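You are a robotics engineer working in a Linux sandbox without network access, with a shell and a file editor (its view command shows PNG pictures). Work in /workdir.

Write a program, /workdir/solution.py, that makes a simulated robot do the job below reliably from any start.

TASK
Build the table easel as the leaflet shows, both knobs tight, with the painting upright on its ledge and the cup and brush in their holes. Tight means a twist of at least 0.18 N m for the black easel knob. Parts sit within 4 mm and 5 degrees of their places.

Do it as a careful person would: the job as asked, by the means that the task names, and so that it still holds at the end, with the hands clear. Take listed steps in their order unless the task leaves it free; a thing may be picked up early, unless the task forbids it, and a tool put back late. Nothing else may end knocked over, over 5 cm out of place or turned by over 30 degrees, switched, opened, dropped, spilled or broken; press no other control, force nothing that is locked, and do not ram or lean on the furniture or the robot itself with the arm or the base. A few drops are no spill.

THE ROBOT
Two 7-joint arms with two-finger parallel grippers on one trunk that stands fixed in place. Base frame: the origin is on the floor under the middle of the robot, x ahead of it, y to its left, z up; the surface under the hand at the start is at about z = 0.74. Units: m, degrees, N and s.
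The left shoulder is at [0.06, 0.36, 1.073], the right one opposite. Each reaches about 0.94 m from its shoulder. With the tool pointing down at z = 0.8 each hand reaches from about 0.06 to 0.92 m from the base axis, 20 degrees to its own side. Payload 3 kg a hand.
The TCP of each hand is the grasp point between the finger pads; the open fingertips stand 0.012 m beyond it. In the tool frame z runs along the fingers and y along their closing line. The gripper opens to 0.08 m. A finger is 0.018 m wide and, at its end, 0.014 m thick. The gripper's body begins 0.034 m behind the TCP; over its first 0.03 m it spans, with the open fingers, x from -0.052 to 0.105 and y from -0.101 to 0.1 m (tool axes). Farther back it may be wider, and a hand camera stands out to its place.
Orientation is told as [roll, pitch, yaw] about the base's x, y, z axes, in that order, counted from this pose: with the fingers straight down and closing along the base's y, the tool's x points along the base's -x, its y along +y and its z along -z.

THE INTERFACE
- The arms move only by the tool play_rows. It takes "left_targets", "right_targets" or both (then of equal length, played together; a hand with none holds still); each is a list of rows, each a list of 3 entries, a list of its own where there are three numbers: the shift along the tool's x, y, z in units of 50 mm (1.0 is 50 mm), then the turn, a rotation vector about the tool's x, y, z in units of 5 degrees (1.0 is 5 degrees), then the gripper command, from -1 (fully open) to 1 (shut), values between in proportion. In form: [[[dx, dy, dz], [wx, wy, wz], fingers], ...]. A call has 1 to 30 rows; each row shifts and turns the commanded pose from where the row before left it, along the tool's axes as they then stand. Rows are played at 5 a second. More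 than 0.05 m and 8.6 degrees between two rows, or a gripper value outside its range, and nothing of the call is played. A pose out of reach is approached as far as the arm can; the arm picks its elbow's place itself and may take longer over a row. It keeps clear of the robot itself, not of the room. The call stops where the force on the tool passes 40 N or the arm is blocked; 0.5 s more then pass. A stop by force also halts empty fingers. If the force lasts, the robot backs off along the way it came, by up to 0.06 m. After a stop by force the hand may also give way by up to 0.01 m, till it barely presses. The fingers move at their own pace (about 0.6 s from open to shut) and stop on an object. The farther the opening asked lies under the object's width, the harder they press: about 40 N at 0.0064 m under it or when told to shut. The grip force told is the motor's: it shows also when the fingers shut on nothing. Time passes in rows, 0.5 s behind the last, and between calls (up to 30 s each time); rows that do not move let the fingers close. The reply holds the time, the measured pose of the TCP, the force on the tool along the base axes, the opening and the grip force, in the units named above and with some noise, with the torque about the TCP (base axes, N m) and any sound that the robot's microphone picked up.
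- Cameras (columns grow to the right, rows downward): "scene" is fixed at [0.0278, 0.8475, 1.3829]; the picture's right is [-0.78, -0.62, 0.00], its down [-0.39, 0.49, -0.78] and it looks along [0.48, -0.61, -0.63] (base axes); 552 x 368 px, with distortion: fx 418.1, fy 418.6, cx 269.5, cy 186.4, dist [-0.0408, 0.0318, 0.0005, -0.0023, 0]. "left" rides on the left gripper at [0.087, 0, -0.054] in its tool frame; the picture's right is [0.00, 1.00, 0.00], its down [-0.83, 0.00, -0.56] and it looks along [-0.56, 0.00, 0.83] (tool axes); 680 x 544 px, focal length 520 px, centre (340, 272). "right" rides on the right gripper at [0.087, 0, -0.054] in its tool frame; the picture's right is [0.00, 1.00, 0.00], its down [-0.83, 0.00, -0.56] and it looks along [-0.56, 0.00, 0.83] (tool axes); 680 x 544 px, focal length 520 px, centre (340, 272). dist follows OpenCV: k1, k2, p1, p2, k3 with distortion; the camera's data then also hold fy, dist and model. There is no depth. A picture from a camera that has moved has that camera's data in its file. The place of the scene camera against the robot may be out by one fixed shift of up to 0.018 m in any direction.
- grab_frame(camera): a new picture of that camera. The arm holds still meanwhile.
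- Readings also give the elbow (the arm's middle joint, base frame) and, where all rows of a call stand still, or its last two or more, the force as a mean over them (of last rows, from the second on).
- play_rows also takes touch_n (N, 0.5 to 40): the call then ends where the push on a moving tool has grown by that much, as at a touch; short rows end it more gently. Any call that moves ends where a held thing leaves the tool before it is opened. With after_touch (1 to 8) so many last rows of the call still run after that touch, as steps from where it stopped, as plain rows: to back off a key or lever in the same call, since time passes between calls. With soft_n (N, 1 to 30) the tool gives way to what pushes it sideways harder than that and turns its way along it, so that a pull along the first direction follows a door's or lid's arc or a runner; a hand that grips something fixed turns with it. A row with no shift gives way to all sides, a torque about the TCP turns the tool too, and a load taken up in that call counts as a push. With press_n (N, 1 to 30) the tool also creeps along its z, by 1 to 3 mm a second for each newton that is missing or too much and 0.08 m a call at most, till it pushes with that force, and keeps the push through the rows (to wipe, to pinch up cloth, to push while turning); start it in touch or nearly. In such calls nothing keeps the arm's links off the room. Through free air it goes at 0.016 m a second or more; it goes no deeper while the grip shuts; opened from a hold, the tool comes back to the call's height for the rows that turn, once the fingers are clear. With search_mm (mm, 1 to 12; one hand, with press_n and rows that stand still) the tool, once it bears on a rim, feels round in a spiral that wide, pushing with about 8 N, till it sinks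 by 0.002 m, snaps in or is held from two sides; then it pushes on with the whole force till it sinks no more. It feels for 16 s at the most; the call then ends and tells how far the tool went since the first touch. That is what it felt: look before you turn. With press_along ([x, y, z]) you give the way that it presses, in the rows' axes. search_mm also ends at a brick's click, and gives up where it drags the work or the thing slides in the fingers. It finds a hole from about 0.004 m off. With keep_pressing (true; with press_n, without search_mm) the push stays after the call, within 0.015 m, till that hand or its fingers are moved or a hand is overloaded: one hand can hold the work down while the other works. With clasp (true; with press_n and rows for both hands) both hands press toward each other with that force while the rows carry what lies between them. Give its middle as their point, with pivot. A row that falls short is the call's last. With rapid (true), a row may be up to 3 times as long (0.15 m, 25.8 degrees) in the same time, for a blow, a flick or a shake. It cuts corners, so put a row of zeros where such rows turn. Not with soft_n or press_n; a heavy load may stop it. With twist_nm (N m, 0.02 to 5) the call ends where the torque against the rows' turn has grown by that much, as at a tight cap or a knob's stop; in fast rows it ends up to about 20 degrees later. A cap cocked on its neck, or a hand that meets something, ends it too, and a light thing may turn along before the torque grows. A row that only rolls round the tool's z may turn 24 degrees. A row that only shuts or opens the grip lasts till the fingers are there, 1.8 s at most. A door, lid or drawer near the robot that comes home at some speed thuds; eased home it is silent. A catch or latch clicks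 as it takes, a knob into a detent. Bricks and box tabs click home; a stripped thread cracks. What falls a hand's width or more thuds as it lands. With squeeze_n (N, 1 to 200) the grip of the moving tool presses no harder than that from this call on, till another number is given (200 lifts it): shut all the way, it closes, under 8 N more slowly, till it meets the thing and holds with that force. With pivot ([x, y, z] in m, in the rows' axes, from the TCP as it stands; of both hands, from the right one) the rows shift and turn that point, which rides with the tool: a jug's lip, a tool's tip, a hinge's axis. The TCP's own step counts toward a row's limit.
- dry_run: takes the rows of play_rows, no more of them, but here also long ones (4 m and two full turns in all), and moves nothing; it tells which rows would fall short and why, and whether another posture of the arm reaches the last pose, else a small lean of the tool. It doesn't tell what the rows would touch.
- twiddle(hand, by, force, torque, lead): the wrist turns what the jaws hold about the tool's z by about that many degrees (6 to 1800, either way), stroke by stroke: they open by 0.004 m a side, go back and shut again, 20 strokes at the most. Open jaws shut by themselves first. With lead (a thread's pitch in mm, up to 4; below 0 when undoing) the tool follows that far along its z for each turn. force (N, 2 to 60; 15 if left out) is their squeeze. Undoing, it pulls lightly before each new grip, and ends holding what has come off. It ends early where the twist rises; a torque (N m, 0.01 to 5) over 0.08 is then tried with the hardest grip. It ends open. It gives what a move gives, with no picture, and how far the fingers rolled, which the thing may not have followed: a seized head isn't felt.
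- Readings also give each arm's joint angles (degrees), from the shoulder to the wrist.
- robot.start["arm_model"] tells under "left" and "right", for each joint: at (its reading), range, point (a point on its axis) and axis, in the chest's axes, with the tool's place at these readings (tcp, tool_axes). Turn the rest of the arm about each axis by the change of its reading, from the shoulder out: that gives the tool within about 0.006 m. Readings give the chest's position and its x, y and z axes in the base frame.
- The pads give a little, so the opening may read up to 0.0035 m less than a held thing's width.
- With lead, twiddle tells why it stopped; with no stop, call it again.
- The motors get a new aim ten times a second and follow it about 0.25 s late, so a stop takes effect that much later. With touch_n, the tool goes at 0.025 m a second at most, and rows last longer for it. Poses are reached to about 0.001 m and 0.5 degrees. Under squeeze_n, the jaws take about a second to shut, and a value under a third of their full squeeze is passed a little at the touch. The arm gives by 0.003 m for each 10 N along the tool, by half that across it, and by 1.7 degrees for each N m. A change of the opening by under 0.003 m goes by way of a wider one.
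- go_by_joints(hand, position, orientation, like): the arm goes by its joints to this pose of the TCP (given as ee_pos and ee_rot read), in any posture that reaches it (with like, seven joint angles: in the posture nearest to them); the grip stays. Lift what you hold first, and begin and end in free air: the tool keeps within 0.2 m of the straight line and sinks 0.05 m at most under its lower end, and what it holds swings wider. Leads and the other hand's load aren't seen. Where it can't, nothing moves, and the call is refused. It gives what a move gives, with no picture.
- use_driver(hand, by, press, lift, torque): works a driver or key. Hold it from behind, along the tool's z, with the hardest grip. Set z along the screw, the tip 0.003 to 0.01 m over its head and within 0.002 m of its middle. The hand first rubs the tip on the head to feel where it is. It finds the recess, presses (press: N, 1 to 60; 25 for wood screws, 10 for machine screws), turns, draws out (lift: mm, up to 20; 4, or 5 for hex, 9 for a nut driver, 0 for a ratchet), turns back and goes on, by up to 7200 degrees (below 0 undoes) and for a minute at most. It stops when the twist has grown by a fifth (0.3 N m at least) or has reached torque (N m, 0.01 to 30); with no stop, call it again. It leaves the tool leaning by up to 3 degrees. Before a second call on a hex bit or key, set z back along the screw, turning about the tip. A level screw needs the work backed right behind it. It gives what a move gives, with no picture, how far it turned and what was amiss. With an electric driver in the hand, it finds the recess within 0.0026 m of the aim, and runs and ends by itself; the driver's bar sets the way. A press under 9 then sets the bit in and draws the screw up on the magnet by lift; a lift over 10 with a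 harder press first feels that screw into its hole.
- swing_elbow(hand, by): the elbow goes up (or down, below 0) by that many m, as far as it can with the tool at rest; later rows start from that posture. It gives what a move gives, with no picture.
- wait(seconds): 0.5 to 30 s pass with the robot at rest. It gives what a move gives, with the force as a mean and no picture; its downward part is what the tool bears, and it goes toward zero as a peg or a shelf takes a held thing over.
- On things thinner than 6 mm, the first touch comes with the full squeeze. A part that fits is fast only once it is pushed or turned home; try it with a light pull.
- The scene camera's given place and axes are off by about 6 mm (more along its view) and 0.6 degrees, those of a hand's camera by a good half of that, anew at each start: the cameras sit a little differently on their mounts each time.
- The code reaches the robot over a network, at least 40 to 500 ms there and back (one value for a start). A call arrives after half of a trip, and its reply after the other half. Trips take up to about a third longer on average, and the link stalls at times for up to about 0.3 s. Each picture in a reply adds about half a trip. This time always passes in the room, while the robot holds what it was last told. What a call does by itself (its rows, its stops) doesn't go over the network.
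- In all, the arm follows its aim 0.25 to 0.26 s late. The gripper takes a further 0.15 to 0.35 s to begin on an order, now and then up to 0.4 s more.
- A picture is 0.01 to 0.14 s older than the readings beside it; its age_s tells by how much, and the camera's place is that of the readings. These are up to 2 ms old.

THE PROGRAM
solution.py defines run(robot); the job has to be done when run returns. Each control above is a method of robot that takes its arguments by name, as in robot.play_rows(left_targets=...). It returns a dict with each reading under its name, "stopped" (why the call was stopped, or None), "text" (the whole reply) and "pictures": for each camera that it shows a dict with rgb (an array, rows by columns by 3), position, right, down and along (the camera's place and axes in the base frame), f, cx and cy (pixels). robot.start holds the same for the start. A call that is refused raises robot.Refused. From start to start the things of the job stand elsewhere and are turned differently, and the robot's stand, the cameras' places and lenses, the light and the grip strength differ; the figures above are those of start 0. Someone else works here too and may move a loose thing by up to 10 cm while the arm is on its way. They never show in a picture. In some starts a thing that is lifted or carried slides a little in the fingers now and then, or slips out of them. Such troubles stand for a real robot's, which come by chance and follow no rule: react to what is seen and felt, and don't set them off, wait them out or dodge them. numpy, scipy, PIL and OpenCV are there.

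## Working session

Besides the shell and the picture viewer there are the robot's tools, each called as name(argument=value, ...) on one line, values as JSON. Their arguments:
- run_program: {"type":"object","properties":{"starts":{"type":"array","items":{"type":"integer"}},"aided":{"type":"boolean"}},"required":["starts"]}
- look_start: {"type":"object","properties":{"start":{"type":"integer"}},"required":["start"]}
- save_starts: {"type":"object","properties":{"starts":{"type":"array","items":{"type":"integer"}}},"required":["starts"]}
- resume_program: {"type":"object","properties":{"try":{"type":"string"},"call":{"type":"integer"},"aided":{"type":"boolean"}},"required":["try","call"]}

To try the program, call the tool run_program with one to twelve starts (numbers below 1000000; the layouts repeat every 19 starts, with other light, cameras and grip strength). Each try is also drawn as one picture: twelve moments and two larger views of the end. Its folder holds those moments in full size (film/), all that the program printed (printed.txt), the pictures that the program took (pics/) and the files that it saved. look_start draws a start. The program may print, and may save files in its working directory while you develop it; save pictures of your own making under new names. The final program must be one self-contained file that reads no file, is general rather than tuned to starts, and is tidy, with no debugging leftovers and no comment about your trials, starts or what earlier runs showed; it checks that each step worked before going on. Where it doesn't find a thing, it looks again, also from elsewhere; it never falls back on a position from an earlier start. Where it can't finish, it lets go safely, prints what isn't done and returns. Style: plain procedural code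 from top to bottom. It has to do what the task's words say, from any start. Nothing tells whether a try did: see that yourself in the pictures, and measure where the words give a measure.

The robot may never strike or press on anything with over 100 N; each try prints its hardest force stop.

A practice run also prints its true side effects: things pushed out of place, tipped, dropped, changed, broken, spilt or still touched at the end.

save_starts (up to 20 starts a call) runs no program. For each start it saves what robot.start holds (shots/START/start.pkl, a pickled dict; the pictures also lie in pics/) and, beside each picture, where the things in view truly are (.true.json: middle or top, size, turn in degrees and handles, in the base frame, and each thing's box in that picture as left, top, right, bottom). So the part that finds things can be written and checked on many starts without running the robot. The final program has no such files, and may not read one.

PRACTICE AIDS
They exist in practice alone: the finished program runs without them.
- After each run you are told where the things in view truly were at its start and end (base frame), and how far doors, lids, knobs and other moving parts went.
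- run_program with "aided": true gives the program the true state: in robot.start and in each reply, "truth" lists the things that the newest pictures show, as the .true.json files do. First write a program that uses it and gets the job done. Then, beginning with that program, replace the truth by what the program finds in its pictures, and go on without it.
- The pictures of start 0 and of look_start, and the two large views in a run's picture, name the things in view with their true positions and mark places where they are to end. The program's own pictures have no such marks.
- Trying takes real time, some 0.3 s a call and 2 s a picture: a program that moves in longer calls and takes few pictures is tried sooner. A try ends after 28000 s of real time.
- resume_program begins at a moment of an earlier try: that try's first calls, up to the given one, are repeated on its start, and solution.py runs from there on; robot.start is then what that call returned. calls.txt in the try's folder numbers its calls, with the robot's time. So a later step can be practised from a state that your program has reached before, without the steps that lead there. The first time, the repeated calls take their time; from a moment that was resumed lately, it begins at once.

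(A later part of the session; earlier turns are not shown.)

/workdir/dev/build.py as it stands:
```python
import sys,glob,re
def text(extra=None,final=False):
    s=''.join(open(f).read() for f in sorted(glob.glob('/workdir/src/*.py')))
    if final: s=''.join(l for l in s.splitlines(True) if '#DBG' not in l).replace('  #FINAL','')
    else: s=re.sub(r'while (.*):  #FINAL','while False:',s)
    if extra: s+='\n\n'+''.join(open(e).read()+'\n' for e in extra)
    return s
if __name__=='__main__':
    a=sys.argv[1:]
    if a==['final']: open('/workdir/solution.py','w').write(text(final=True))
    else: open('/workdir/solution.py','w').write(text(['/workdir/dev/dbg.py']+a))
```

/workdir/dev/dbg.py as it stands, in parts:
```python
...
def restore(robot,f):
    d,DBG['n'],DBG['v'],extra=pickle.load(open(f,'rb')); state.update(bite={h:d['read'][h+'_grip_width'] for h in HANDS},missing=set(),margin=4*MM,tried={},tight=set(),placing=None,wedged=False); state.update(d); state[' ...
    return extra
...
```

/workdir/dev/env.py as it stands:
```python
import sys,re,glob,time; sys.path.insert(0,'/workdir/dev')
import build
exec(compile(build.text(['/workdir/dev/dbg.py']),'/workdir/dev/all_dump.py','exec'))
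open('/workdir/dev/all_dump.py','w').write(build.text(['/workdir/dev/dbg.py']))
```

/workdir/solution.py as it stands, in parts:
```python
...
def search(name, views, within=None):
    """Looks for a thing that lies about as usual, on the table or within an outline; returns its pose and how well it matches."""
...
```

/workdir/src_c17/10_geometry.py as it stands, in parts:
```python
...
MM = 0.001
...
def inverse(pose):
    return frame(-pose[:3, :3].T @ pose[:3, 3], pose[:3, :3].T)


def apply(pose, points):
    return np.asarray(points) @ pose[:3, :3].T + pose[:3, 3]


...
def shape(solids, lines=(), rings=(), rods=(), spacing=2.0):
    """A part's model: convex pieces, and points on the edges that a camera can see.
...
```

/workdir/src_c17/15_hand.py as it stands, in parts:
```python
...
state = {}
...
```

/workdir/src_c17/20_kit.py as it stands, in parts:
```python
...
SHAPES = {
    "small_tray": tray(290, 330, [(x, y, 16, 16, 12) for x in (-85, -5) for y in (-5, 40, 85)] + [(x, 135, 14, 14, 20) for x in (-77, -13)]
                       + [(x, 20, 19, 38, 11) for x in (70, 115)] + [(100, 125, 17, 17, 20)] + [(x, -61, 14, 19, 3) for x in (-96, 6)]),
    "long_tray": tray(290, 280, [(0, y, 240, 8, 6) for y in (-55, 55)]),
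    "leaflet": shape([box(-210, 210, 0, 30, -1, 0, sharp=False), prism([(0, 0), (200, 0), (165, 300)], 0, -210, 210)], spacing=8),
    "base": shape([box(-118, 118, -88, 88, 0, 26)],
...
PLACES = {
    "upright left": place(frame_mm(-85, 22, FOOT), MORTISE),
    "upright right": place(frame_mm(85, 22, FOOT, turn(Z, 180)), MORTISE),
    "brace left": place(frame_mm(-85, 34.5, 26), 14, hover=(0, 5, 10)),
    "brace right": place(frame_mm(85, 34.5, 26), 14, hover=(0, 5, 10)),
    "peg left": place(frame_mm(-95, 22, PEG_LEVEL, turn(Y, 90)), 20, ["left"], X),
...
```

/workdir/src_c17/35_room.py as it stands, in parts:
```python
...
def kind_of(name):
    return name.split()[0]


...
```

```bash
cd /workdir && python3 dev/build.py final && wc solution.py && python3 - <<'E'
import ast,re,builtins
s=open('/workdir/solution.py').read(); t=ast.parse(s)
defs=[n.name for n in t.body if isinstance(n,ast.FunctionDef)]
names=[n.id for n in ast.walk(t) if isinstance(n,ast.Name) and isinstance(n.ctx,ast.Load)]
print('unused funcs',[d for d in defs if d not in names])
print('dups',[d for d in set(defs) if defs.count(d)>1])
glob=[x.id for n in t.body if isinstance(n,ast.Assign) for tt in n.targets for x in ast.walk(tt) if isinstance(x,ast.Name)]
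print('unused consts',[g for g in glob if g not in names])
stored={n.id for n in ast.walk(t) if isinstance(n,ast.Name) and isinstance(n.ctx,ast.Store)}|{a.arg for n in ast.walk(t) if isinstance(n,ast.arguments) for a in n.args+n.kwonlyargs+[x for x in (n.vararg,n.kwarg) if x]}|{n.name for n in ast.walk(t) if isinstance(n,(ast.FunctionDef,ast.ExceptHandler))}
imp={(a.asname or a.name) for n in t.body if isinstance(n,(ast.Import,ast.ImportFrom)) for a in n.names}
print('undefined',{n for n in names if n not in stored|imp and not hasattr(builtins,n)})
print('unused imports',[i for i in imp if i not in names])
for f in t.body:
    if isinstance(f,ast.FunctionDef):
        st={n.id for n in ast.walk(f) if isinstance(n,ast.Name) and isinstance(n.ctx,ast.Store)}|{a.arg for a in f.args.args}
        ld={n.id for n in ast.walk(f) if isinstance(n,ast.Name) and isinstance(n.ctx,ast.Load)}
        u=st-ld-{'_'}
        if u: print('unused local',f.name,u)
        und={n for n in ld if n not in st and n not in defs and n not in glob and n not in imp and not hasattr(builtins,n)}-{a.arg for n in ast.walk(f) if isinstance(n,ast.arguments) for a in n.args}-{n.name for n in ast.walk(f) if isinstance(n,(ast.FunctionDef,ast.ExceptHandler))}
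        if und: print('undefined in',f.name,und)
print([ (i+1,l.strip()) for i,l in enumerate(s.split('\n')) if re.search(r'print\(|open\(|truth|DBG|pickle',l)])
print(max(len(l) for l in s.split('\n')))
E
grep -n "#" solution.py | cut -c1-190
```

```text
  2696  18266 142928 solution.py
unused funcs []
dups []
unused consts []
undefined set()
unused imports []
unused local fit {'slip'}
undefined in call {'arguments'}
undefined in play {'options'}
undefined in move {'options'}
undefined in press {'options'}
undefined in nudge {'options'}
undefined in both_ways {'tilts'}
[(2664, 'print(f"{goal}: {trouble}")'), (2679, 'print("Standing clear:", trouble)'), (2694, 'print("Stopped:", trouble)'), (2696, 'print("Not done: " + ", ".join(dict.fromkeys(steps)) if steps else "The easel is built.")')]
165
14:# ---------------------------------------------------------------- frames
76:# ---------------------------------------------------------------- shapes (given in mm, kept in m)
167:# ---------------------------------------------------------------- the robot's own shape (tool frame) and reach
179:# The forearm bulges toward the robot's middle: how far aside, and how far back from the wrist.
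253:# ---------------------------------------------------------------- the kit
254:# Axes of every part as it sits in the easel: x to the right, y to the back, z up.
309:# The leaflet's steps, in their order.
329:# ---------------------------------------------------------------- fitting a model to pictures
543:# ---------------------------------------------------------------- colours and maps
545:# Red over green, blue over green and lightness (logarithms), each counted from the table's colour, and their spreads.
609:# ---------------------------------------------------------------- keeping clear
720:# ---------------------------------------------------------------- moving
979:# ---------------------------------------------------------------- finding things
1005:# The attitudes in which a part can come to rest after a fall, or be stood for a new grip.
1132:# ---------------------------------------------------------------- finding a part that may lie any way up
1136:# A long part may come to lie across the tops of both uprights.
1274:# ---------------------------------------------------------------- choosing how to hold a part
1332:# For a part that lies where the usual grips do not reach.
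1340:# Shut fingers with the edge of their tips on a peg's head.
1342:# Shut fingers with their tips on a point.
1346:# How far above the table a part that is being turned over may be let go, where the leaning hand can get no lower.
1766:# ---------------------------------------------------------------- measuring close up
2006:# ---------------------------------------------------------------- handling the parts
2228:# The ways (degrees, in the base's axes) in which a part may lean to find its hole, and how far (mm) it starts from the hole's edge.
2508:# ---------------------------------------------------------------- the job
```

```bash
cd /workdir && sed -n '/^def fit(/,/^def [a-z_]*(.*/p' solution.py | cut -c1-190; sed -n 1,13p solution.py; tail -48 solution.py; grep -n "#DBG" src/*.py | grep -v -E "print\(|status\(|checkpoint\(|note_fit|true_load|true_state" | cut -c1-170
```

```text
def fit(parts, views, pivot, spread, others=(), calibrate=False, search=True, play=False):
    """Moves rigidly joined (kind, pose) parts until their edges lie on those in the views.

    spread is how far they may be off, along and about the pivot's axes. With calibrate the cameras' mounts are fitted too.
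    With play each view may be a little off by itself, most of all in depth: rounded edges make a thing look small.
    Returns the move (base frame) and the share of edge points that match.
    """
    step, views = np.zeros(6), [dict(view) for view in views]
    hands = [hand for hand in HANDS if calibrate and any(view["hand"] == hand for view in views)]
    middle = np.mean([apply(pose, SHAPES[kind]["middle"]) for kind, pose in parts], axis=0)
    rays = [middle - camera_of(view)[:3, 3] for view in views if play]
    sights, slips = [frame(middle, align(Z, unit(ray))) for ray in rays], np.zeros((len(rays), 6))
    prior = np.concatenate([spread] + [spread_of(4, 0.5)] * len(hands) + [spread_of([0.6, 0.6, 20 * np.linalg.norm(ray)], 0.2) for ray in rays])
    stages = [None] * search + [8.0, 5.0, 3.0] * calibrate + [4.0] * play + [2.0, 1.2, 0.8]
    for scale in stages:
        move = pivot @ small_move(step) @ inverse(pivot)
        placed = [(kind, move @ pose) for kind, pose in parts]
        reach = 36 if scale is None else int(2.5 * scale + 3)
        light, rates, weight = [], [], []
        for index, view in enumerate(views):
            points, tangents = visible_edges(view, placed, others)
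            if len(points):
                pixels, along, gain, share = edge_courses(view, points, tangents)
                mounts = [-twist_rates(points, gain, camera_of(view)) * (hand == view["hand"]) for hand in hands]
                light.append(edge_profiles(view, pixels, along, reach))
                plays = [twist_rates(points, gain, sight) * (k == index) for k, sight in enumerate(sights)]
                rates.append(np.hstack([twist_rates(points, gain, shifted(pivot, pivot[:3, :3] @ step[:3]))] + mounts + plays))
                weight.append(share)
        if sum(map(len, weight)) < 12:
            return np.eye(4), 0.0
        light, rates, weight = np.vstack(light), np.vstack(rates), np.concatenate(weight)
        if scale is None:
            step = best_start(steepness(np.cbrt(light)), rates[:, :6], weight, spread)
            continue
        places, strength = edge_peaks(light)
        mounts = [np.r_[state["mount"][hand][:3, 3], turn_between(np.eye(4), state["mount"][hand])] for hand in hands]
        so_far, change = np.concatenate([step, *mounts, *slips]), np.zeros(len(prior))
        for _ in range(8):
            miss = places - (rates @ change)[:, None]
            match = strength * np.exp(-0.5 * (miss / scale) ** 2)
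            chosen = np.arange(len(miss)), match.argmax(1)
            trust = match[chosen] * weight / max(1.0, 0.5 * scale) ** 2 * min(1.0, 300 / weight.sum()) ** 0.5
            normal = rates.T @ (rates * trust[:, None]) + np.diag(prior ** -2)
            change = np.linalg.solve(normal, rates.T @ (trust * places[chosen]) - so_far / prior ** 2)
        step = np.r_[step[:3] + change[:3], (Rotation.from_rotvec(change[3:6]) * Rotation.from_rotvec(step[3:])).as_rotvec()]
        for hand, extra in zip(hands, change[6:].reshape(-1, 6)):
            state["mount"][hand] = state["mount"][hand] @ small_move(extra)
        for view, sight, slip, extra in zip(views, sights, slips, change[6:].reshape(-1, 6)):
            view["given"] = sight @ small_move(-extra) @ inverse(sight) @ view["given"]
            slip += extra
    return pivot @ small_move(step) @ inverse(pivot), (weight * (match[chosen] > 0.2)).sum() / weight.sum()



# ---------------------------------------------------------------- colours and maps

# Red over green, blue over green and lightness (logarithms), each counted from the table's colour, and their spreads.
COLOURS = {
    "table": ((0, 0, -0.1), (0.035, 0.035, 0.45)),
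    "grey": ((0.11, 0.12, -0.28), (0.045, 0.04, 0.22)),
    "black": ((0.13, 0.10, -0.95), (0.07, 0.06, 0.3)),
    "pale": ((0.33, -0.26, 0.0), (0.09, 0.09, 0.35)),
    "dark": ((0.42, -0.08, -0.62), (0.09, 0.08, 0.3)),
    "red": ((1.05, 0.0, -0.45), (0.25, 0.12, 0.35)),
    "teal": ((-0.6, 0.1, -0.65), (0.3, 0.1, 0.5)),
    "purple": ((0.6, 0.8, -0.6), (0.25, 0.27, 0.35)),
    "white": ((0.12, 0.07, 0.35), (0.05, 0.06, 0.18)),
    "paint": ((0.2, -0.85, -0.15), (0.4, 0.28, 0.35)),
}
CELL = 2 * MM
MAP_CORNER = np.array([0.16, -0.70])
MAP_SIZE = (820, 430)


def colour_shares(view):
"""Builds the table easel: finds the parts with the hand cameras, then follows the leaflet step by step."""
import itertools

import cv2
import numpy as np
from scipy.spatial import ConvexHull
from scipy.spatial.transform import Rotation

MM = 0.001
X, Y, Z = np.eye(3)
HANDS = ("left", "right")


    if kind == "knob" and goal not in state["tight"]:
        tighten_again(state["worker"], goal)


def take_step(goal):
    """Does one step, and starts over after a mishap; tells whether it is done."""
    troubles = []
    for attempt in range(9):
        state.update(attempt=attempt, margin=max(1, 4 - attempt) * MM)
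        try:
            if troubles and "not go in" not in troubles[-1] and "not catch" not in troubles[-1]:
                back_off()
            try_step(goal, len(troubles) > 1 and troubles[-1] == troubles[-2] and "slipped" not in troubles[-1])
            return True
        except state["mishaps"] as trouble:
            print(f"{goal}: {trouble}")
            troubles.append(str(trouble))
        finally:
            state["placing"] = None
    return False


def stand_clear():
    """Lays down what the hands still hold, and takes them away from the work."""
    for _ in range(3):
        try:
            for hand in list(state["held"]):
                set_aside(hand)
            return back_off()
        except state["mishaps"] as trouble:
            print("Standing clear:", trouble)


def run(robot):
    start_up(robot)
    steps = ["base"]
    for goal in PLACES:
        steps += [goal] + PEGS * (kind_of(goal) in ("rail", "knob", "cup"))
    steps.append("painting placed")
    try:
        survey()
        steps[1:3] = sorted(steps[1:3], key=lambda goal: -(state["poses"]["base"] @ PLACES[goal]["pose"])[:2, 3] @ (1, 0.5))
        while steps and take_step(steps[0]):
            steps.pop(0)
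    except state["mishaps"] as trouble:
        print("Stopped:", trouble)
    stand_clear()
    print("Not done: " + ", ".join(dict.fromkeys(steps)) if steps else "The easel is built.")
src/40_motion.py:8:    note_call(name, arguments, reply)  #DBG
src/40_motion.py:126:    note_dry(hand, reply)  #DBG
src/40_motion.py:241:    keep_view(view)  #DBG
src/55_fallen.py:130:    DBG["cands"] = []  #DBG
src/55_fallen.py:139:            DBG["cands"].append((value, quality, pose))  #DBG
src/60_plan.py:323:    DBG["ends"], DBG["starts"], DBG["choices"] = ends, starts, choices  #DBG
src/90_run.py:170:            if troubles[-5:] == [str(trouble)] * 5 or troubles[-2:] == [str(trouble)] * 2 and "to be found" in str(trouble): return False  #DBG
src/90_run.py:197:        skipped = []  #DBG
src/90_run.py:198:        while steps and (take_step(steps[0]) or kind_of(steps[0]) in ("brace", "slat", "knob", "painting", "brush", "cup") and not dev_skip(steps[0], sk
src/90_run.py:199:            steps.pop(0)  #DBG
src/90_run.py:200:        steps = steps + skipped  #DBG
```

```bash
cd /workdir && grep -h -E "TRUE (brush|cup|painting)" runs/056_start{116,100,99,102,104}/dev.txt | cut -c1-110; python3 - <<'E'
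import cv2,numpy as np,glob
ims=[]
for s in (116,68,100,75):
    im=cv2.imread('/workdir/runs/056_start%d/film.png'%s); h=im.shape[0]
    im=im[int(h*0.6):]; ims.append(cv2.resize(im,(800,int(800*im.shape[0]/im.shape[1])),interpolation=cv2.INTER_AREA))
cv2.imwrite('/workdir/dev/a.png',np.vstack([np.hstack(ims[:2]),np.hstack(ims[2:])]))
E
```

```text
    TRUE painting placed [-0.65 13.85  0.1 ] yaw 0.0 tilt 10 base err [-0.97 -0.49  0.03]
    TRUE brush placed [ 1.08 -0.42  0.  ] yaw 45.0 tilt 0 base err [-1.21 -0.44 -0.44]
    TRUE cup placed [-0.62 -0.3   0.  ] yaw -93.0 tilt 0 base err [-1.57  1.9  -0.07]
    TRUE painting placed [-0.73 14.85  0.1 ] yaw 0.0 tilt 10 base err [-0.81  1.    0.05]
    TRUE painting placed [-1.27 15.21  0.1 ] yaw 0.0 tilt 9 base err [ 1.12 -1.22 -0.65]
    TRUE brush placed [-0.86  0.77 -0.  ] yaw 45.0 tilt 0 base err [ 1.25 -0.48 -0.65]
    TRUE cup placed [0.48 0.28 0.  ] yaw -89.0 tilt 0 base err [ 1.11 -1.23  0.15]
    TRUE painting placed [-1.22 15.18  0.1 ] yaw 0.0 tilt 9 base err [ 1.65 -0.85 -0.01]
    TRUE painting placed [ 4.1  15.07  0.1 ] yaw 0.0 tilt 9 base err [3.6  1.34 0.57]
    TRUE brush placed [ 3.29 -5.24 -0.  ] yaw 45.0 tilt 5 base err [ 1.91 -0.49  0.39]
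    TRUE brush placed [ 3.29 -5.24 -0.  ] yaw 45.0 tilt 5 base err [3.34 2.05 0.56]
    TRUE brush placed [ 1.15 -1.31 -0.  ] yaw 45.0 tilt 0 base err [ 1.9  -0.45  0.35]
    TRUE cup placed [ 1.08 -0.21 -0.  ] yaw -67.0 tilt 0 base err [ 0.64 -0.19  0.4 ]
    TRUE painting placed [ 4.14 14.07  0.1 ] yaw 0.0 tilt 9 base err [3.2  0.78 0.36]
    TRUE painting placed [-0.35 13.94  0.1 ] yaw -1.0 tilt 9 base err [ 1.24 -0.52  0.08]
    TRUE brush placed [ 2.79 -5.22 -0.  ] yaw 45.0 tilt 5 base err [ 0.52 -0.6   0.04]
    TRUE brush placed [ 2.79 -5.22 -0.  ] yaw 45.0 tilt 5 base err [ 1.36  0.43 -0.1 ]
    TRUE brush placed [ 0.24  0.02 -0.  ] yaw 60.0 tilt 0 base err [ 0.39 -0.94  0.07]
    TRUE cup placed [0.32 0.78 0.  ] yaw 37.0 tilt 0 base err [-1.31  0.58  0.02]
    TRUE painting placed [-0.35 13.94  0.1 ] yaw -1.0 tilt 9 base err [ 0.88 -0.94  0.05]
    TRUE painting placed [ 0.14 15.93  1.1 ] yaw 0.0 tilt 9 base err [ 1.83  0.84 -0.6 ]
    TRUE brush placed [-0.2   4.22 -0.  ] yaw 75.0 tilt 3 base err [ 1.31 -0.48 -0.49]
    TRUE brush placed [-0.2   4.22 -0.  ] yaw 75.0 tilt 3 base err [ 1.28  0.32 -0.79]
    TRUE brush placed [ 0.73  5.29 -0.  ] yaw 74.0 tilt 5 base err [ 1.16 -0.49 -0.48]
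    TRUE brush placed [ 0.73  5.29 -0.  ] yaw 74.0 tilt 5 base err [ 1.48  0.41 -0.71]
    TRUE brush placed [ 0.08  0.23 -0.  ] yaw 74.0 tilt 0 base err [ 1.21 -0.88 -0.51]
    TRUE cup placed [-0.65 -1.61  0.  ] yaw -167.0 tilt 0 base err [ 0.98 -0.72 -0.53]
    TRUE painting placed [-0.79 14.86  0.1 ] yaw 0.0 tilt 9 base err [ 1.2  -0.76 -0.51]
```

View /workdir/dev/a.png

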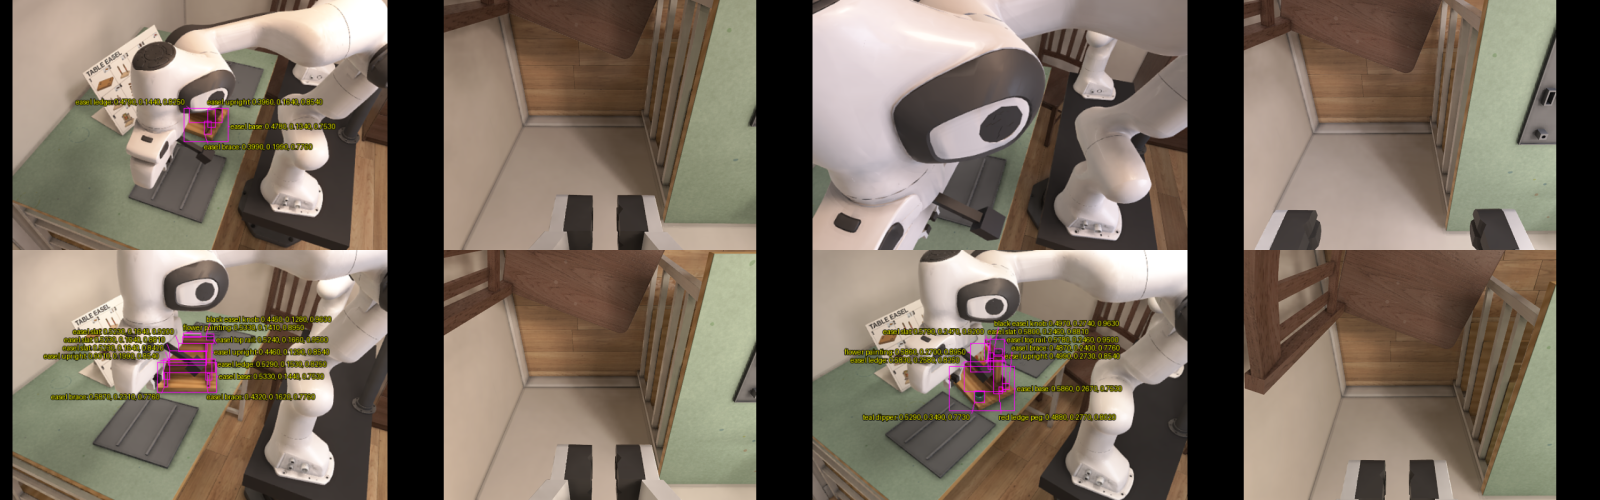

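```bash
cd /workdir && export OMP_NUM_THREADS=1 OPENBLAS_NUM_THREADS=1; for f in runs/056_start*/dev.txt runs/053_start*/dev.txt; do echo "$(echo $f | cut -d/ -f2) $(grep 'TRUE painting' $f | tail -1 | cut -c25-110)"; done; awk '/done knob right/{f=1} /done painting/{f=0} f' runs/056_start99/dev.txt | grep -v swing | cut -c1-150 | tail -32; cd dev; python3 - <<'E'
from env import *
import glob
f=[x for x in sorted(glob.glob('/workdir/runs/056_start99/c*.pkl'))]
n=int(re.findall(r'== call (\d+) done painting',open('/workdir/runs/056_start99/dev.txt').read())[0])
restore(None,'/workdir/runs/056_start99/c%04d.pkl'%n)
B=state['poses']['base']
for k in PLACES:
    if k in state['poses']: print(k,((apply(inverse(B)@state['poses'][k],SHAPES[kind_of(k)]['middle'])-apply(PLACES[k]['pose'],SHAPES[kind_of(k)]['middle']))/MM).round(1))
E
```

```text
056_start100  [-1.22 15.18  0.1 ] yaw 0.0 tilt 9 base err [ 1.65 -0.85 -0.01]
056_start102  [-0.35 13.94  0.1 ] yaw -1.0 tilt 9 base err [ 0.88 -0.94  0.05]
056_start104  [-0.79 14.86  0.1 ] yaw 0.0 tilt 9 base err [ 1.2  -0.76 -0.51]
056_start114  [ 0.95 14.91  0.1 ] yaw 0.0 tilt 9 base err [ 2.67 -0.03 -0.34]
056_start115  [-0.05 14.93  1.1 ] yaw 0.0 tilt 8 base err [ 0.51 -1.48 -0.39]
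056_start116  [-0.73 14.85  0.1 ] yaw 0.0 tilt 10 base err [-0.81  1.    0.05]
056_start63  [ 0.84 14.88  0.1 ] yaw 0.0 tilt 9 base err [-1.02  1.34  0.17]
056_start68  [-1.   13.93  1.1 ] yaw 0.0 tilt 8 base err [-1.67 -0.32  0.13]
056_start69  [ 0.35 13.94  1.1 ] yaw 0.0 tilt 8 base err [ 2.32 -0.44 -0.02]
056_start71  [ 0.86 13.89  0.1 ] yaw 1.0 tilt 9 base err [0.36 0.04 0.4 ]
056_start75  [ 0.93 15.07  0.1 ] yaw 0.0 tilt 9 base err [ 0.71  0.52 -0.35]
056_start99  [ 4.14 14.07  0.1 ] yaw 0.0 tilt 9 base err [3.2  0.78 0.36]
053_start103  [-1.26 15.02  0.1 ] yaw 0.0 tilt 9 base err [1.39 1.34 0.01]
053_start62  [ 1.87 14.84  0.1 ] yaw 0.0 tilt 9 base err [ 0.64 -0.57 -0.54]
053_start64 
053_start66 
053_start67  [-0.26 14.94  0.1 ] yaw 0.0 tilt 9 base err [-1.01 -0.46 -0.1 ]
053_start70  [ 0.28 15.94  1.1 ] yaw 0.0 tilt 8 base err [-0.78  0.44  0.68]
053_start72  [ 0.73 15.01  0.1 ] yaw 0.0 tilt 9 base err [ 0.21  1.47 -0.09]
053_start73  [ 1.89 14.86  0.1 ] yaw 0.0 tilt 9 base err [ 2.15  0.   -0.21]
053_start93  [-0.33 15.71  1.1 ] yaw -1.0 tilt 9 base err [ 0.03  1.51 -0.41]
053_start95  [ 0.93 13.91  0.1 ] yaw 0.0 tilt 9 base err [-0.11 -0.72  0.24]
053_start96 
053_start98  [ 0.73 14.85  0.1 ] yaw 1.0 tilt 9 base err [ 1.89 -0.46  0.87]
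    press_peg peg right left 0.5
    peg left -0.4  F [0.57 1.12 0.4 ] T [-0.03  0.04 -0.03] w0.1 STOP
    TRUE peg right [ 0.24  1.37 -0.  ] yaw -91.0 tilt 90 base err [1.44 1.46 0.45]
== call 1069 done peg right t=2019 cpu=252 real=2334 rss=263
    view 153 48 doubt 0.70
    view 154 47 doubt 0.33
    look_at painting 0.84 [ 0.32 -0.46  0.05 -0.07  0.18 -0.39]
  plan 0.0 painting right [  0.   0. 134. 180.   0.   0.]  drop 0
    last look 0.99 [0.36 0.59 0.04]
    pick painting width 3.3 [ 0.54 -0.52 -0.42  0.23  0.38 -0.4 ] dz 0.0 9.75 0.0
    ERR painting placed [ 0.7  0.2 -0.6] [ 1.5  1.4 -0. ]
    RESYNC left 0.005838664230797975 0.22360677504514284
    view 157 11 doubt 1.01
    view 158 10 doubt 0.55
    view 159 9 doubt 0.49
    anchor 157 0.70 0.65 [-1.01 -0.33  0.26] [-0.44 -0.33  0.04 -0.   -1.01 -0.34]
    anchor 158 0.70 0.68 [-1.01 -0.33  0.26] [-0.07  1.69  0.49  0.11 -0.72 -0.18]
    anchor 159 0.70 0.78 [-1.01 -0.33  0.26] [ 0.02  1.66  1.15  0.59 -0.51  0.48]
    anchor 160 0.70 0.78 [-1.01 -0.33  0.26] [-0.65  1.13 -1.32  0.17  0.39 -0.22]
    slide 0 0 0.74
    slide 0 0 0.73
    slide 0 0.008 0.95
    load painting 0.95 [-2.37 -1.29  1.85 -0.29  0.31 -0.33] 231 234 240 218
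    ERR painting placed [-1.9  1.5 -2.2] [ 1.8  0.4 -0. ]
    hop [0. 0.] [  0.58 -10.46  85.15   2.69  -0.18   0.02] F [ 0.21 -0.6   0.1 ] T [-0.    0.02 -0.01] w3.1 
    slide [  0.5  -11.86  82.75   2.69  -0.18   0.12] F [ 1.1  -0.08 -0.3 ] T [-0.01  0.01  0.01] w3.1 
    home [  0.18 -14.77  78.65   2.69  -0.18   0.02] F [-0.01  0.2   1.7 ] T [-0.01 -0.02  0.03] w3.1 
    leaned [  0.18 -14.77  78.65   2.69  -0.18   0.02] F [ 0.32 -0.89 -0.6 ] T [ 0.02 -0.01 -0.02] w7.0 
    view 161 71 doubt 0.48
    anchor 161 0.73 0.70 [ 0.81 -1.82 -0.14] [-0.26  1.59  0.69  0.4   0.01 -0.21]
    TRUE painting placed [ 4.1  15.07  0.1 ] yaw 0.0 tilt 9 base err [3.6  1.34 0.57]
    seat 2.3 mm 1.4 deg 0.82 0.90 [ 3.07 -0.66  1.46 -0.07  0.    1.21]
upright left [-1.5  1.4 -1.1]
upright right [-0.8 -0.5  0.1]
brace left [ 0.3 -1.2  0.6]
brace right [-0.7  0.  -0. ]
peg left [-0.8  0.9 -1.2]
peg right [-0.5 -0.6  0.2]
ledge placed [-1.  -0.5 -0.5]
slat low [-2.3 -0.8 -0. ]
slat middle [-2.3 -0.7 -0. ]
slat high [-0.7 -0.2 -0. ]
rail placed [-0.9 -0.1 -0. ]
knob left [-0.9 -0.1 -1.2]
knob right [-1.2 -1.   0.1]
painting placed [ 1.3 14.5 -0.8]
```

```bash
cd /workdir && grep -n "for cost, at, hand" -A8 src/*.py | head -30; cat dev/build.py; wc -l solution.py; grep -c "DBG" solution.py
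```

```text
src/80_work.py:346:    for cost, at, hand in options[:5]:
src/80_work.py-347-        print("    press_peg", goal, hand, "%.1f" % cost)  #DBG
src/80_work.py-348-        park(other(hand))
src/80_work.py-349-        set_grip(hand, 0)
src/80_work.py-350-        if reach(hand, shifted(at, -0.022 * rising)):
src/80_work.py-351-            break
src/80_work.py-352-    else:
src/80_work.py-353-        return False
src/80_work.py-354-    settle(hand, shifted(at, -0.022 * rising), MM)
import sys,glob,re
def text(extra=None,final=False):
    s=''.join(open(f).read() for f in sorted(glob.glob('/workdir/src/*.py')))
    if final: s=''.join(l for l in s.splitlines(True) if '#DBG' not in l).replace('  #FINAL','')
    else: s=re.sub(r'while (.*):  #FINAL','while False:',s)
    if extra: s+='\n\n'+''.join(open(e).read()+'\n' for e in extra)
    return s
if __name__=='__main__':
    a=sys.argv[1:]
    if a==['final']: open('/workdir/solution.py','w').write(text(final=True))
    else: open('/workdir/solution.py','w').write(text(['/workdir/dev/dbg.py']+a))
2696 solution.py
0
```

```bash
cd /workdir && sed -i 's/for cost, at, hand in options\[:5\]:/for _, at, hand in options[:5]:/; s/print("    press_peg", goal, hand, "%.1f" % cost)  #DBG/print("    press_peg", goal, hand)  #DBG/' src/80_work.py && python3 - <<'E'
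import re
p='/workdir/dev/build.py'
s=open(p).read()
s=s.replace("write(text(final=True))","write(re.sub(r'\\n{4,}','\\n\\n\\n',text(final=True)))")
open(p,'w').write(s)
E
python3 dev/build.py final && python3 -m py_compile solution.py && python3 -c "
import ast;t=ast.parse(open('solution.py').read());print([n.name for n in t.body if isinstance(n,ast.FunctionDef)][-8:])
import solution" && wc -l solution.py && grep -nE "truth|open\(|pickle|imwrite|np\.save|DBG|FINAL|start [0-9]" solution.py; sed -n '/^def press_peg/,/^def /p' solution.py; sed -n '/^def run/,$p' solution.py; head -30 solution.py
```

```text
['clear_away', 'make_room', 'fetch', 'back_off', 'try_step', 'take_step', 'stand_clear', 'run']
2692 solution.py
def press_peg(goal):
    """Pushes a peg home with shut fingertips, since the ledge works it outward when the easel rocks; tells whether it felt home.
    The push rises a little, as a peg that stands out droops, and is too light to slide the easel."""
    seat, way = seat_of(goal, state["poses"][goal]), gate_of(goal)[1]
    found, rising = peg_stations(seat, parts_now([goal])), way + 0.2 * Z
    options = sorted(((cost, at, hand) for hand in HANDS for cost, at, _, _ in found[hand] if np.isfinite(cost)), key=lambda option: option[0])
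    for _, at, hand in options[:5]:
        park(other(hand))
        set_grip(hand, 0)
        if reach(hand, shifted(at, -0.022 * rising)):
            break
    else:
        return False
    settle(hand, shifted(at, -0.022 * rising), MM)
    out = 0.022
    for force in (3, 4.5, 4.5, 4.5):
        felt = feel(hand, rising * (out + 6 * MM), force)
        out = (at - tool(hand))[:3, 3] @ way
        if out < 1.5 * MM:
            break
    nudge(hand, -way * max(0.015 - out, 0.005), 0.005)
    proud = out > (3 if state["attempt"] < 3 else 4.5) * MM
    if felt and proud and "ledge placed" in state["poses"]:
        raise RuntimeError("the peg does not go home")
    home = felt and not proud and out > -5 * MM
    if home:
        state["poses"][goal] = seat
    return home


def weight_on(hand):
def run_down(hand):
    """Runs the caught knob down most of its thread, in long strokes with a light grip."""
    sense = np.sign(arm_chain(hand, joints(hand)[None])[1][0, 6] @ tool(hand)[:3, 2])
    for _ in range(KNOB_STROKES):
        back = rolled(hand, sense * (EASY_POSTURE[6] - joints(hand)[6]) - STROKE / 2)
        if set_grip(hand, 0.036, back + [shifted(back[-1], -PITCH * STROKE / 360 * Z)]) or set_grip(hand, 0.0245, rolled(hand, STROKE)):
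            raise RuntimeError("the hand was stopped while it turned the knob")
    set_grip(hand, 0.036, rolled(hand, -STROKE / 2))


def tighten(hand, goal):
    """Turns the knob on until the twist rises at once with a new grip, or has risen to its mark four times."""
    rises = 0
    for _ in range(8):
        reply = call("twiddle", hand=hand, by=1800, lead=PITCH / MM, torque=KNOB_TWIST, force=40)
        state["aim"][hand] = tool(hand)
        rises = rises + 1 if "torque asked for" in (reply["stopped"] or "") else 0
        if rises == 4 or rises and abs(reply["fingers rolled"]) < 20:
            state["tight"].add(goal)
            break
    set_grip(hand, 0.045)
    nudge(hand, 0.03 * Z, 0.01)
    state["poses"][goal] = guide_moves(goal)[0] @ PLACES[goal]["pose"]
    if goal not in state["tight"]:
        raise RuntimeError("the knob does not get tight")


def fit_knob(hand, goal, station):
    bring(hand, goal, station)
    if not catch_thread(hand, goal):
        raise RuntimeError("the knob does not catch on its stud")
    centre = load_pose(hand)[:3, 3]
    release(hand, goal, 0.042, 0 * Z)
    settle(hand, posed(centre + 0.016 * Z, spin_and_lean(tool(hand))[0]), MM)
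    run_down(hand)
    tighten(hand, goal)


def tighten_again(hand, goal):
    """Goes back to a knob that is on its stud, and turns it tight."""
    above = [posed(state["poses"][goal][:3, 3] + 0.046 * Z, spin) for spin in range(0, 360, 30)]
    above = above[arm_room(hand, np.array(above), bodies_of(parts_now()), spine_parked(other(hand)), 0.1).argmax()]
    park(other(hand))
    set_grip(hand, 0.042)
    travel(hand, above)
    settle(hand, above, MM)
    nudge(hand, -0.03 * Z, 0.004, touch_n=3)
    tighten(hand, goal)


def take_out(hand, goal):
    """Draws a part that did not go in back; one that spans both uprights is measured and set level first, lest it lifts them."""
    if spans(goal) and depth_of(hand, goal) > 0:
        measure_load(hand, goal)
        park(other(hand))
        gate, way = gate_of(goal)
        hold_at(hand, goal, shifted(gate, way * min((apply(load_pose(hand), ENDS) - gate[:3, 3]) @ way)), 0.8 * MM)
    nudge(hand, -gate_of(goal)[1] * max(0, depth_of(hand, goal) + 0.01), 3 * MM)


def lean_back(hand):
    """Loosens the grip on the standing painting, slides the fingers up to its top edge and tips it toward the rail."""
    name, pose = state["held"][hand][0], load_pose(hand)
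    rise = apply(pose, 0.142 * Z)[2] - apply(tool(hand), finger_points(0))[:, 2].min()
    raised = shifted(state["aim"][hand], max(rise, 0) * Z)
    tipped = pose @ frame(rotation=turn(X, -8)) @ inverse(pose) @ raised
    set_grip(hand, opening(hand) + 4.5 * MM, line(hand, state["aim"][hand], raised, 0.004) + line(hand, raised, tipped, 0.003))
    state["held"][hand] = name, inverse(tool(hand)) @ pose


def fit_part(hand, goal, station):
    kind, station, (gate, way) = kind_of(goal), bring(hand, goal, station), gate_of(goal)
    if not (lean_in(hand, goal) if kind in LEANS else hop_in(hand, goal) and slide_home(hand, goal, station[3])):
        take_out(hand, goal)
        raise RuntimeError(f"the {kind} does not go in")
    if kind == "brush":
        hold_at(hand, goal, shifted(gate, way * (depth_of(hand, goal) - 0.5 * MM)))
    if kind == "painting":
        lean_back(hand)
    release(hand, goal, station[2], -way * (depth_of(hand, goal) + (0.035 if kind == "brush" else 0.012)))
    state["poses"][goal] = state["poses"][goal] @ PLACES[goal]["tips"]


def seat_of(goal, near):
    """Where a part belongs as the easel stands, turned like a pose near it."""
    moves, place = guide_moves(goal), PLACES[goal]
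    return nearest_spin(goal, (moves[0] if len(moves) == 1 else state["poses"]["base"]) @ place["pose"] @ place["tips"], near)


def misfit(goal, pose):
    """How far (m) and by what angle (degrees) a pose is off a part's seat."""
    seat, middle = seat_of(goal, pose), SHAPES[kind_of(goal)]["middle"]
    return np.linalg.norm(apply(pose, middle) - apply(seat, middle)), gap(pose, seat)[1]


def check_seat(hand, goal):
    """Looks whether a part sits in its place, in doubt with both hands' cameras; if not, it counts as loose again."""
    kind, way, seat = kind_of(goal), gate_of(goal)[1], seat_of(goal, state["poses"][goal])
    short = (seat - state["poses"][goal])[:3, 3] @ way
    starts = [seat, shifted(state["poses"][goal], way * short)] + [shifted(state["poses"][goal], way * part) for part in np.arange(0, short - 0.003, 0.006)]
    state["poses"][goal], views, quality = starts[1], [], 0.0
    spread = spread_of([1.5, 1.5, 0.5], 0.5) if kind == "knob" else spread_of(1.5, 1.5)
    farthest, steepest = (7 * MM, 2.2 if state["attempt"] < 4 else 6) if kind == "brush" else (5 * MM, 6)
    for eye in (hand, other(hand)):
        park(other(eye))
        fresh = easel_views(eye, goal, goal, seat, 0.8 * MM)
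        anchor(fresh, apply(seat, lead_points(goal)).mean(0), goal)
        views += fresh
        if views:
            fits = [(fit([(kind, start)], views, start, spread, parts_now([goal]), play=True), start) for start in starts]
            (move, quality), start = max(fits, key=lambda found: found[0][1] + 0.1 * (misfit(goal, found[0][0] @ found[1])[0] < 5 * MM))
            state["poses"][goal] = move @ start
            distance, angle = misfit(goal, move @ start)
            if quality > 0.5 and distance < farthest and angle < steepest:
                break
    else:
        if views and not (kind == "peg" and press_peg(goal)):
            state["poses"][goal + " astray"] = state["poses"].pop(goal)
            expect(goal + " astray", quality > 0.7)
            raise RuntimeError(f"the {kind} does not sit in its place")
    state["poses"][goal][2, 3] = seat[2, 3]


# ---------------------------------------------------------------- the job

KIT = FIXTURES + ["ledge", "rail", "upright 1", "upright 2", "slat 1", "slat 2", "slat 3", "painting",
                  "brace 1", "brace 2", "peg 1", "peg 2", "brush", "cup", "knob 1", "knob 2"]
PEGS = ["peg left", "peg right"]


def calibrate(views):
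    """Fits the cameras' mounts, and the base, to pictures of the base."""
    for _ in range(2):
        base = state["poses"]["base"]
        base = state["poses"]["base"] = frame((*base[:2, 3], state["table"]), turn(Z, yaw_of(base[:3, 0])))
        move, _ = fit([("base", base)], views, pivot_of("base", base), spread_of([3, 3, 0.01], [0.01, 0.01, 1]),
                         parts_now(["base"]), calibrate=True, search=False)
        state["poses"]["base"] = move @ base


def survey():
    for hand in HANDS:
        nudge(hand, Z * (1.2 - tool(hand)[2, 3]), 0.045)
    views = overview()
    state["top"] = table_top(views)
    for name in KIT:
        boxed = kind_of(name) in ("slat", "painting", "brace", "peg", "brush")
        pose, value = search(name, views, apply(state["poses"]["small_tray"], SHAPES["small_tray"]["corners"]) if boxed else None)
        state["poses"][name] = frame((0.55, 0.1, 0)) if pose is None else pose
        if value < FOUND[kind_of(name)]:
            state["missing"].add(name)
            if name in FIXTURES:
                find(name)
        if name == "base":
            calibrate(views)
    for view in views:
        del view["shares"]
    for hand in HANDS[::-1]:
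        park(other(hand))
        spots = viewpoints(hand, apply(state["poses"]["base"], SHAPES["base"]["middle"]), (0.3,), (15, 45))
        seen = [view["tool"] for view in views if view["hand"] == hand]
        while spots and len(seen) < 8:
            _, spot = spots.pop(np.argmax([min(gap(spot, pose)[1] for pose in seen) - 25 * cost for cost, spot in spots]))
            if go(hand, spot):
                seen.append(spot)
                views.append(look(hand))
    calibrate(views)
    for name in KIT[1:]:
        kind = kind_of(name)
        state["poses"][name], _ = refined(kind, state["poses"][name], views, spread_of(2, [*RESTS[kind][0]["loose"], 1.5]), parts_now([name]))


def take(names, planner):
    """Looks closely at the part that a planner chooses and picks it up; returns the hand, its next station and the spot to set it down."""
    _, name, hand, *_ = planner(names)
    park(other(hand))
    look_at(hand, name)
    cost, name, hand, grip, start, end, spot = planner([name])
    if not np.isfinite(cost):
        draw_out(name)
        raise RuntimeError(f"no grip suits the {kind_of(name)}")
    park(other(hand))
    pick(hand, name, grip, start)
    return hand, end, spot


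def clear_away(name):
    if np.isfinite(plan_aside([name])[0]):
        hand, station, spot = take([name], plan_aside)
        put_down(hand, spot, station)


def make_room():
    """Slides the base where things stand too close to work behind it, and lays aside the parts that the easel would shut in."""
    for _ in range(3):
        push = best_push()
        if push is None:
            break
        for name in push[3]:
            clear_away(name)
        push_base(*push[:3])
    for name in ["ledge", "rail"] + small_things():
        if name not in state["missing"] and crowded(name):
            clear_away(name)


def fetch(goal):
    """Takes up a part for a place, in a grip that suits the place; returns the hand and its station there."""
    kind = kind_of(goal)
    for _ in range(5):
        for hand, (name, _) in list(state["held"].items()):
            if kind_of(name) == kind == "slat" and opening(hand) > 0.02:
                hand_over(hand, goal)
                hand = other(hand)
            station = end_stations(goal, [grip_now(hand)])[hand][0]
            if kind_of(name) == kind and np.isfinite(station[0]):
                return hand, station
            set_aside(hand)
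        names = [name for name in state["poses"] if kind_of(name) == kind and name not in PLACES and name not in state["missing"]]
        if not names:
            raise RuntimeError(f"no {kind} is to be found")
        hand, station, spot = take(names, lambda some: plan(some, goal))
        if spot is not None:
            put_down(hand, spot, station)
        elif np.isfinite(station[0]):
            return hand, station
    raise RuntimeError(f"no grip takes the {kind} to its place")


def back_off():
    """After a mishap: opens the empty hands a little and takes both out of the way."""
    for hand in set(HANDS) - set(state["held"]):
        set_grip(hand, min(0.08, opening(hand) + 0.01))
    for hand in sorted(HANDS, key=lambda hand: hand in state["held"]) * 2:
        if gap(waiting_place(hand), state["aim"][hand])[0] > 0.01 and not go(hand, waiting_place(hand)):
            nudge(hand, 0.04 * Z, 0.004, touch_n=8)
    for hand in HANDS:
        park(hand)


def try_step(goal, afresh):
    """Puts one part in its place, or checks it if it is there already. Afresh means with a new grip and a new look at the easel."""
    kind = kind_of(goal)
    if kind == "rail" and state["wedged"]:
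        try_step("slat high", True)
        state["wedged"], afresh = False, False
    for hand in list(state["held"]) if afresh and kind != "painting" or goal == "base" else ():
        set_aside(hand)
    for name in sorted(state["missing"]):
        if kind_of(name) in ("base", kind) or goal == "base":
            find(name)
    if afresh:
        look_over_easel()
    rocked = afresh and kind in ("slat", "rail") or kind == "knob" and state["attempt"] and not state["held"]
    for peg in PEGS if rocked else ():
        press_peg(peg)
    if goal == "base" or afresh and kind in ("upright", "brace", "peg") and "ledge placed" not in state["poses"]:
        make_room()
    if goal not in state["poses"]:
        state["worker"], station = fetch(goal)
        (fit_knob if kind == "knob" else fit_part)(state["worker"], goal, station)
    elif goal == "base" or kind == "peg" and press_peg(goal):
        return
    check_seat(state["worker"], goal)
    if kind == "knob" and goal not in state["tight"]:
        tighten_again(state["worker"], goal)


def take_step(goal):
    """Does one step, and starts over after a mishap; tells whether it is done."""
    troubles = []
    for attempt in range(9):
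        state.update(attempt=attempt, margin=max(1, 4 - attempt) * MM)
        try:
            if troubles and "not go in" not in troubles[-1] and "not catch" not in troubles[-1]:
                back_off()
            try_step(goal, len(troubles) > 1 and troubles[-1] == troubles[-2] and "slipped" not in troubles[-1])
            return True
        except state["mishaps"] as trouble:
            print(f"{goal}: {trouble}")
            troubles.append(str(trouble))
        finally:
            state["placing"] = None
    return False


def stand_clear():
    """Lays down what the hands still hold, and takes them away from the work."""
    for _ in range(3):
        try:
            for hand in list(state["held"]):
                set_aside(hand)
            return back_off()
        except state["mishaps"] as trouble:
            print("Standing clear:", trouble)


def run(robot):
    start_up(robot)
    steps = ["base"]
    for goal in PLACES:
        steps += [goal] + PEGS * (kind_of(goal) in ("rail", "knob", "cup"))
    steps.append("painting placed")
    try:
        survey()
        steps[1:3] = sorted(steps[1:3], key=lambda goal: -(state["poses"]["base"] @ PLACES[goal]["pose"])[:2, 3] @ (1, 0.5))
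        while steps and take_step(steps[0]):
            steps.pop(0)
    except state["mishaps"] as trouble:
        print("Stopped:", trouble)
    stand_clear()
    print("Not done: " + ", ".join(dict.fromkeys(steps)) if steps else "The easel is built.")
"""Builds the table easel: finds the parts with the hand cameras, then follows the leaflet step by step."""
import itertools

import cv2
import numpy as np
from scipy.spatial import ConvexHull
from scipy.spatial.transform import Rotation

MM = 0.001
X, Y, Z = np.eye(3)
HANDS = ("left", "right")


# ---------------------------------------------------------------- frames

def turn(axis, degrees):
    return Rotation.from_rotvec(np.asarray(axis, float) * np.radians(degrees)).as_matrix()


def frame(position=(0, 0, 0), rotation=None):
    pose = np.eye(4)
    pose[:3, 3] = position
    if rotation is not None:
        pose[:3, :3] = rotation
    return pose


def frame_mm(x, y, z, rotation=None):
    return frame(np.array([x, y, z]) * MM, rotation)
```

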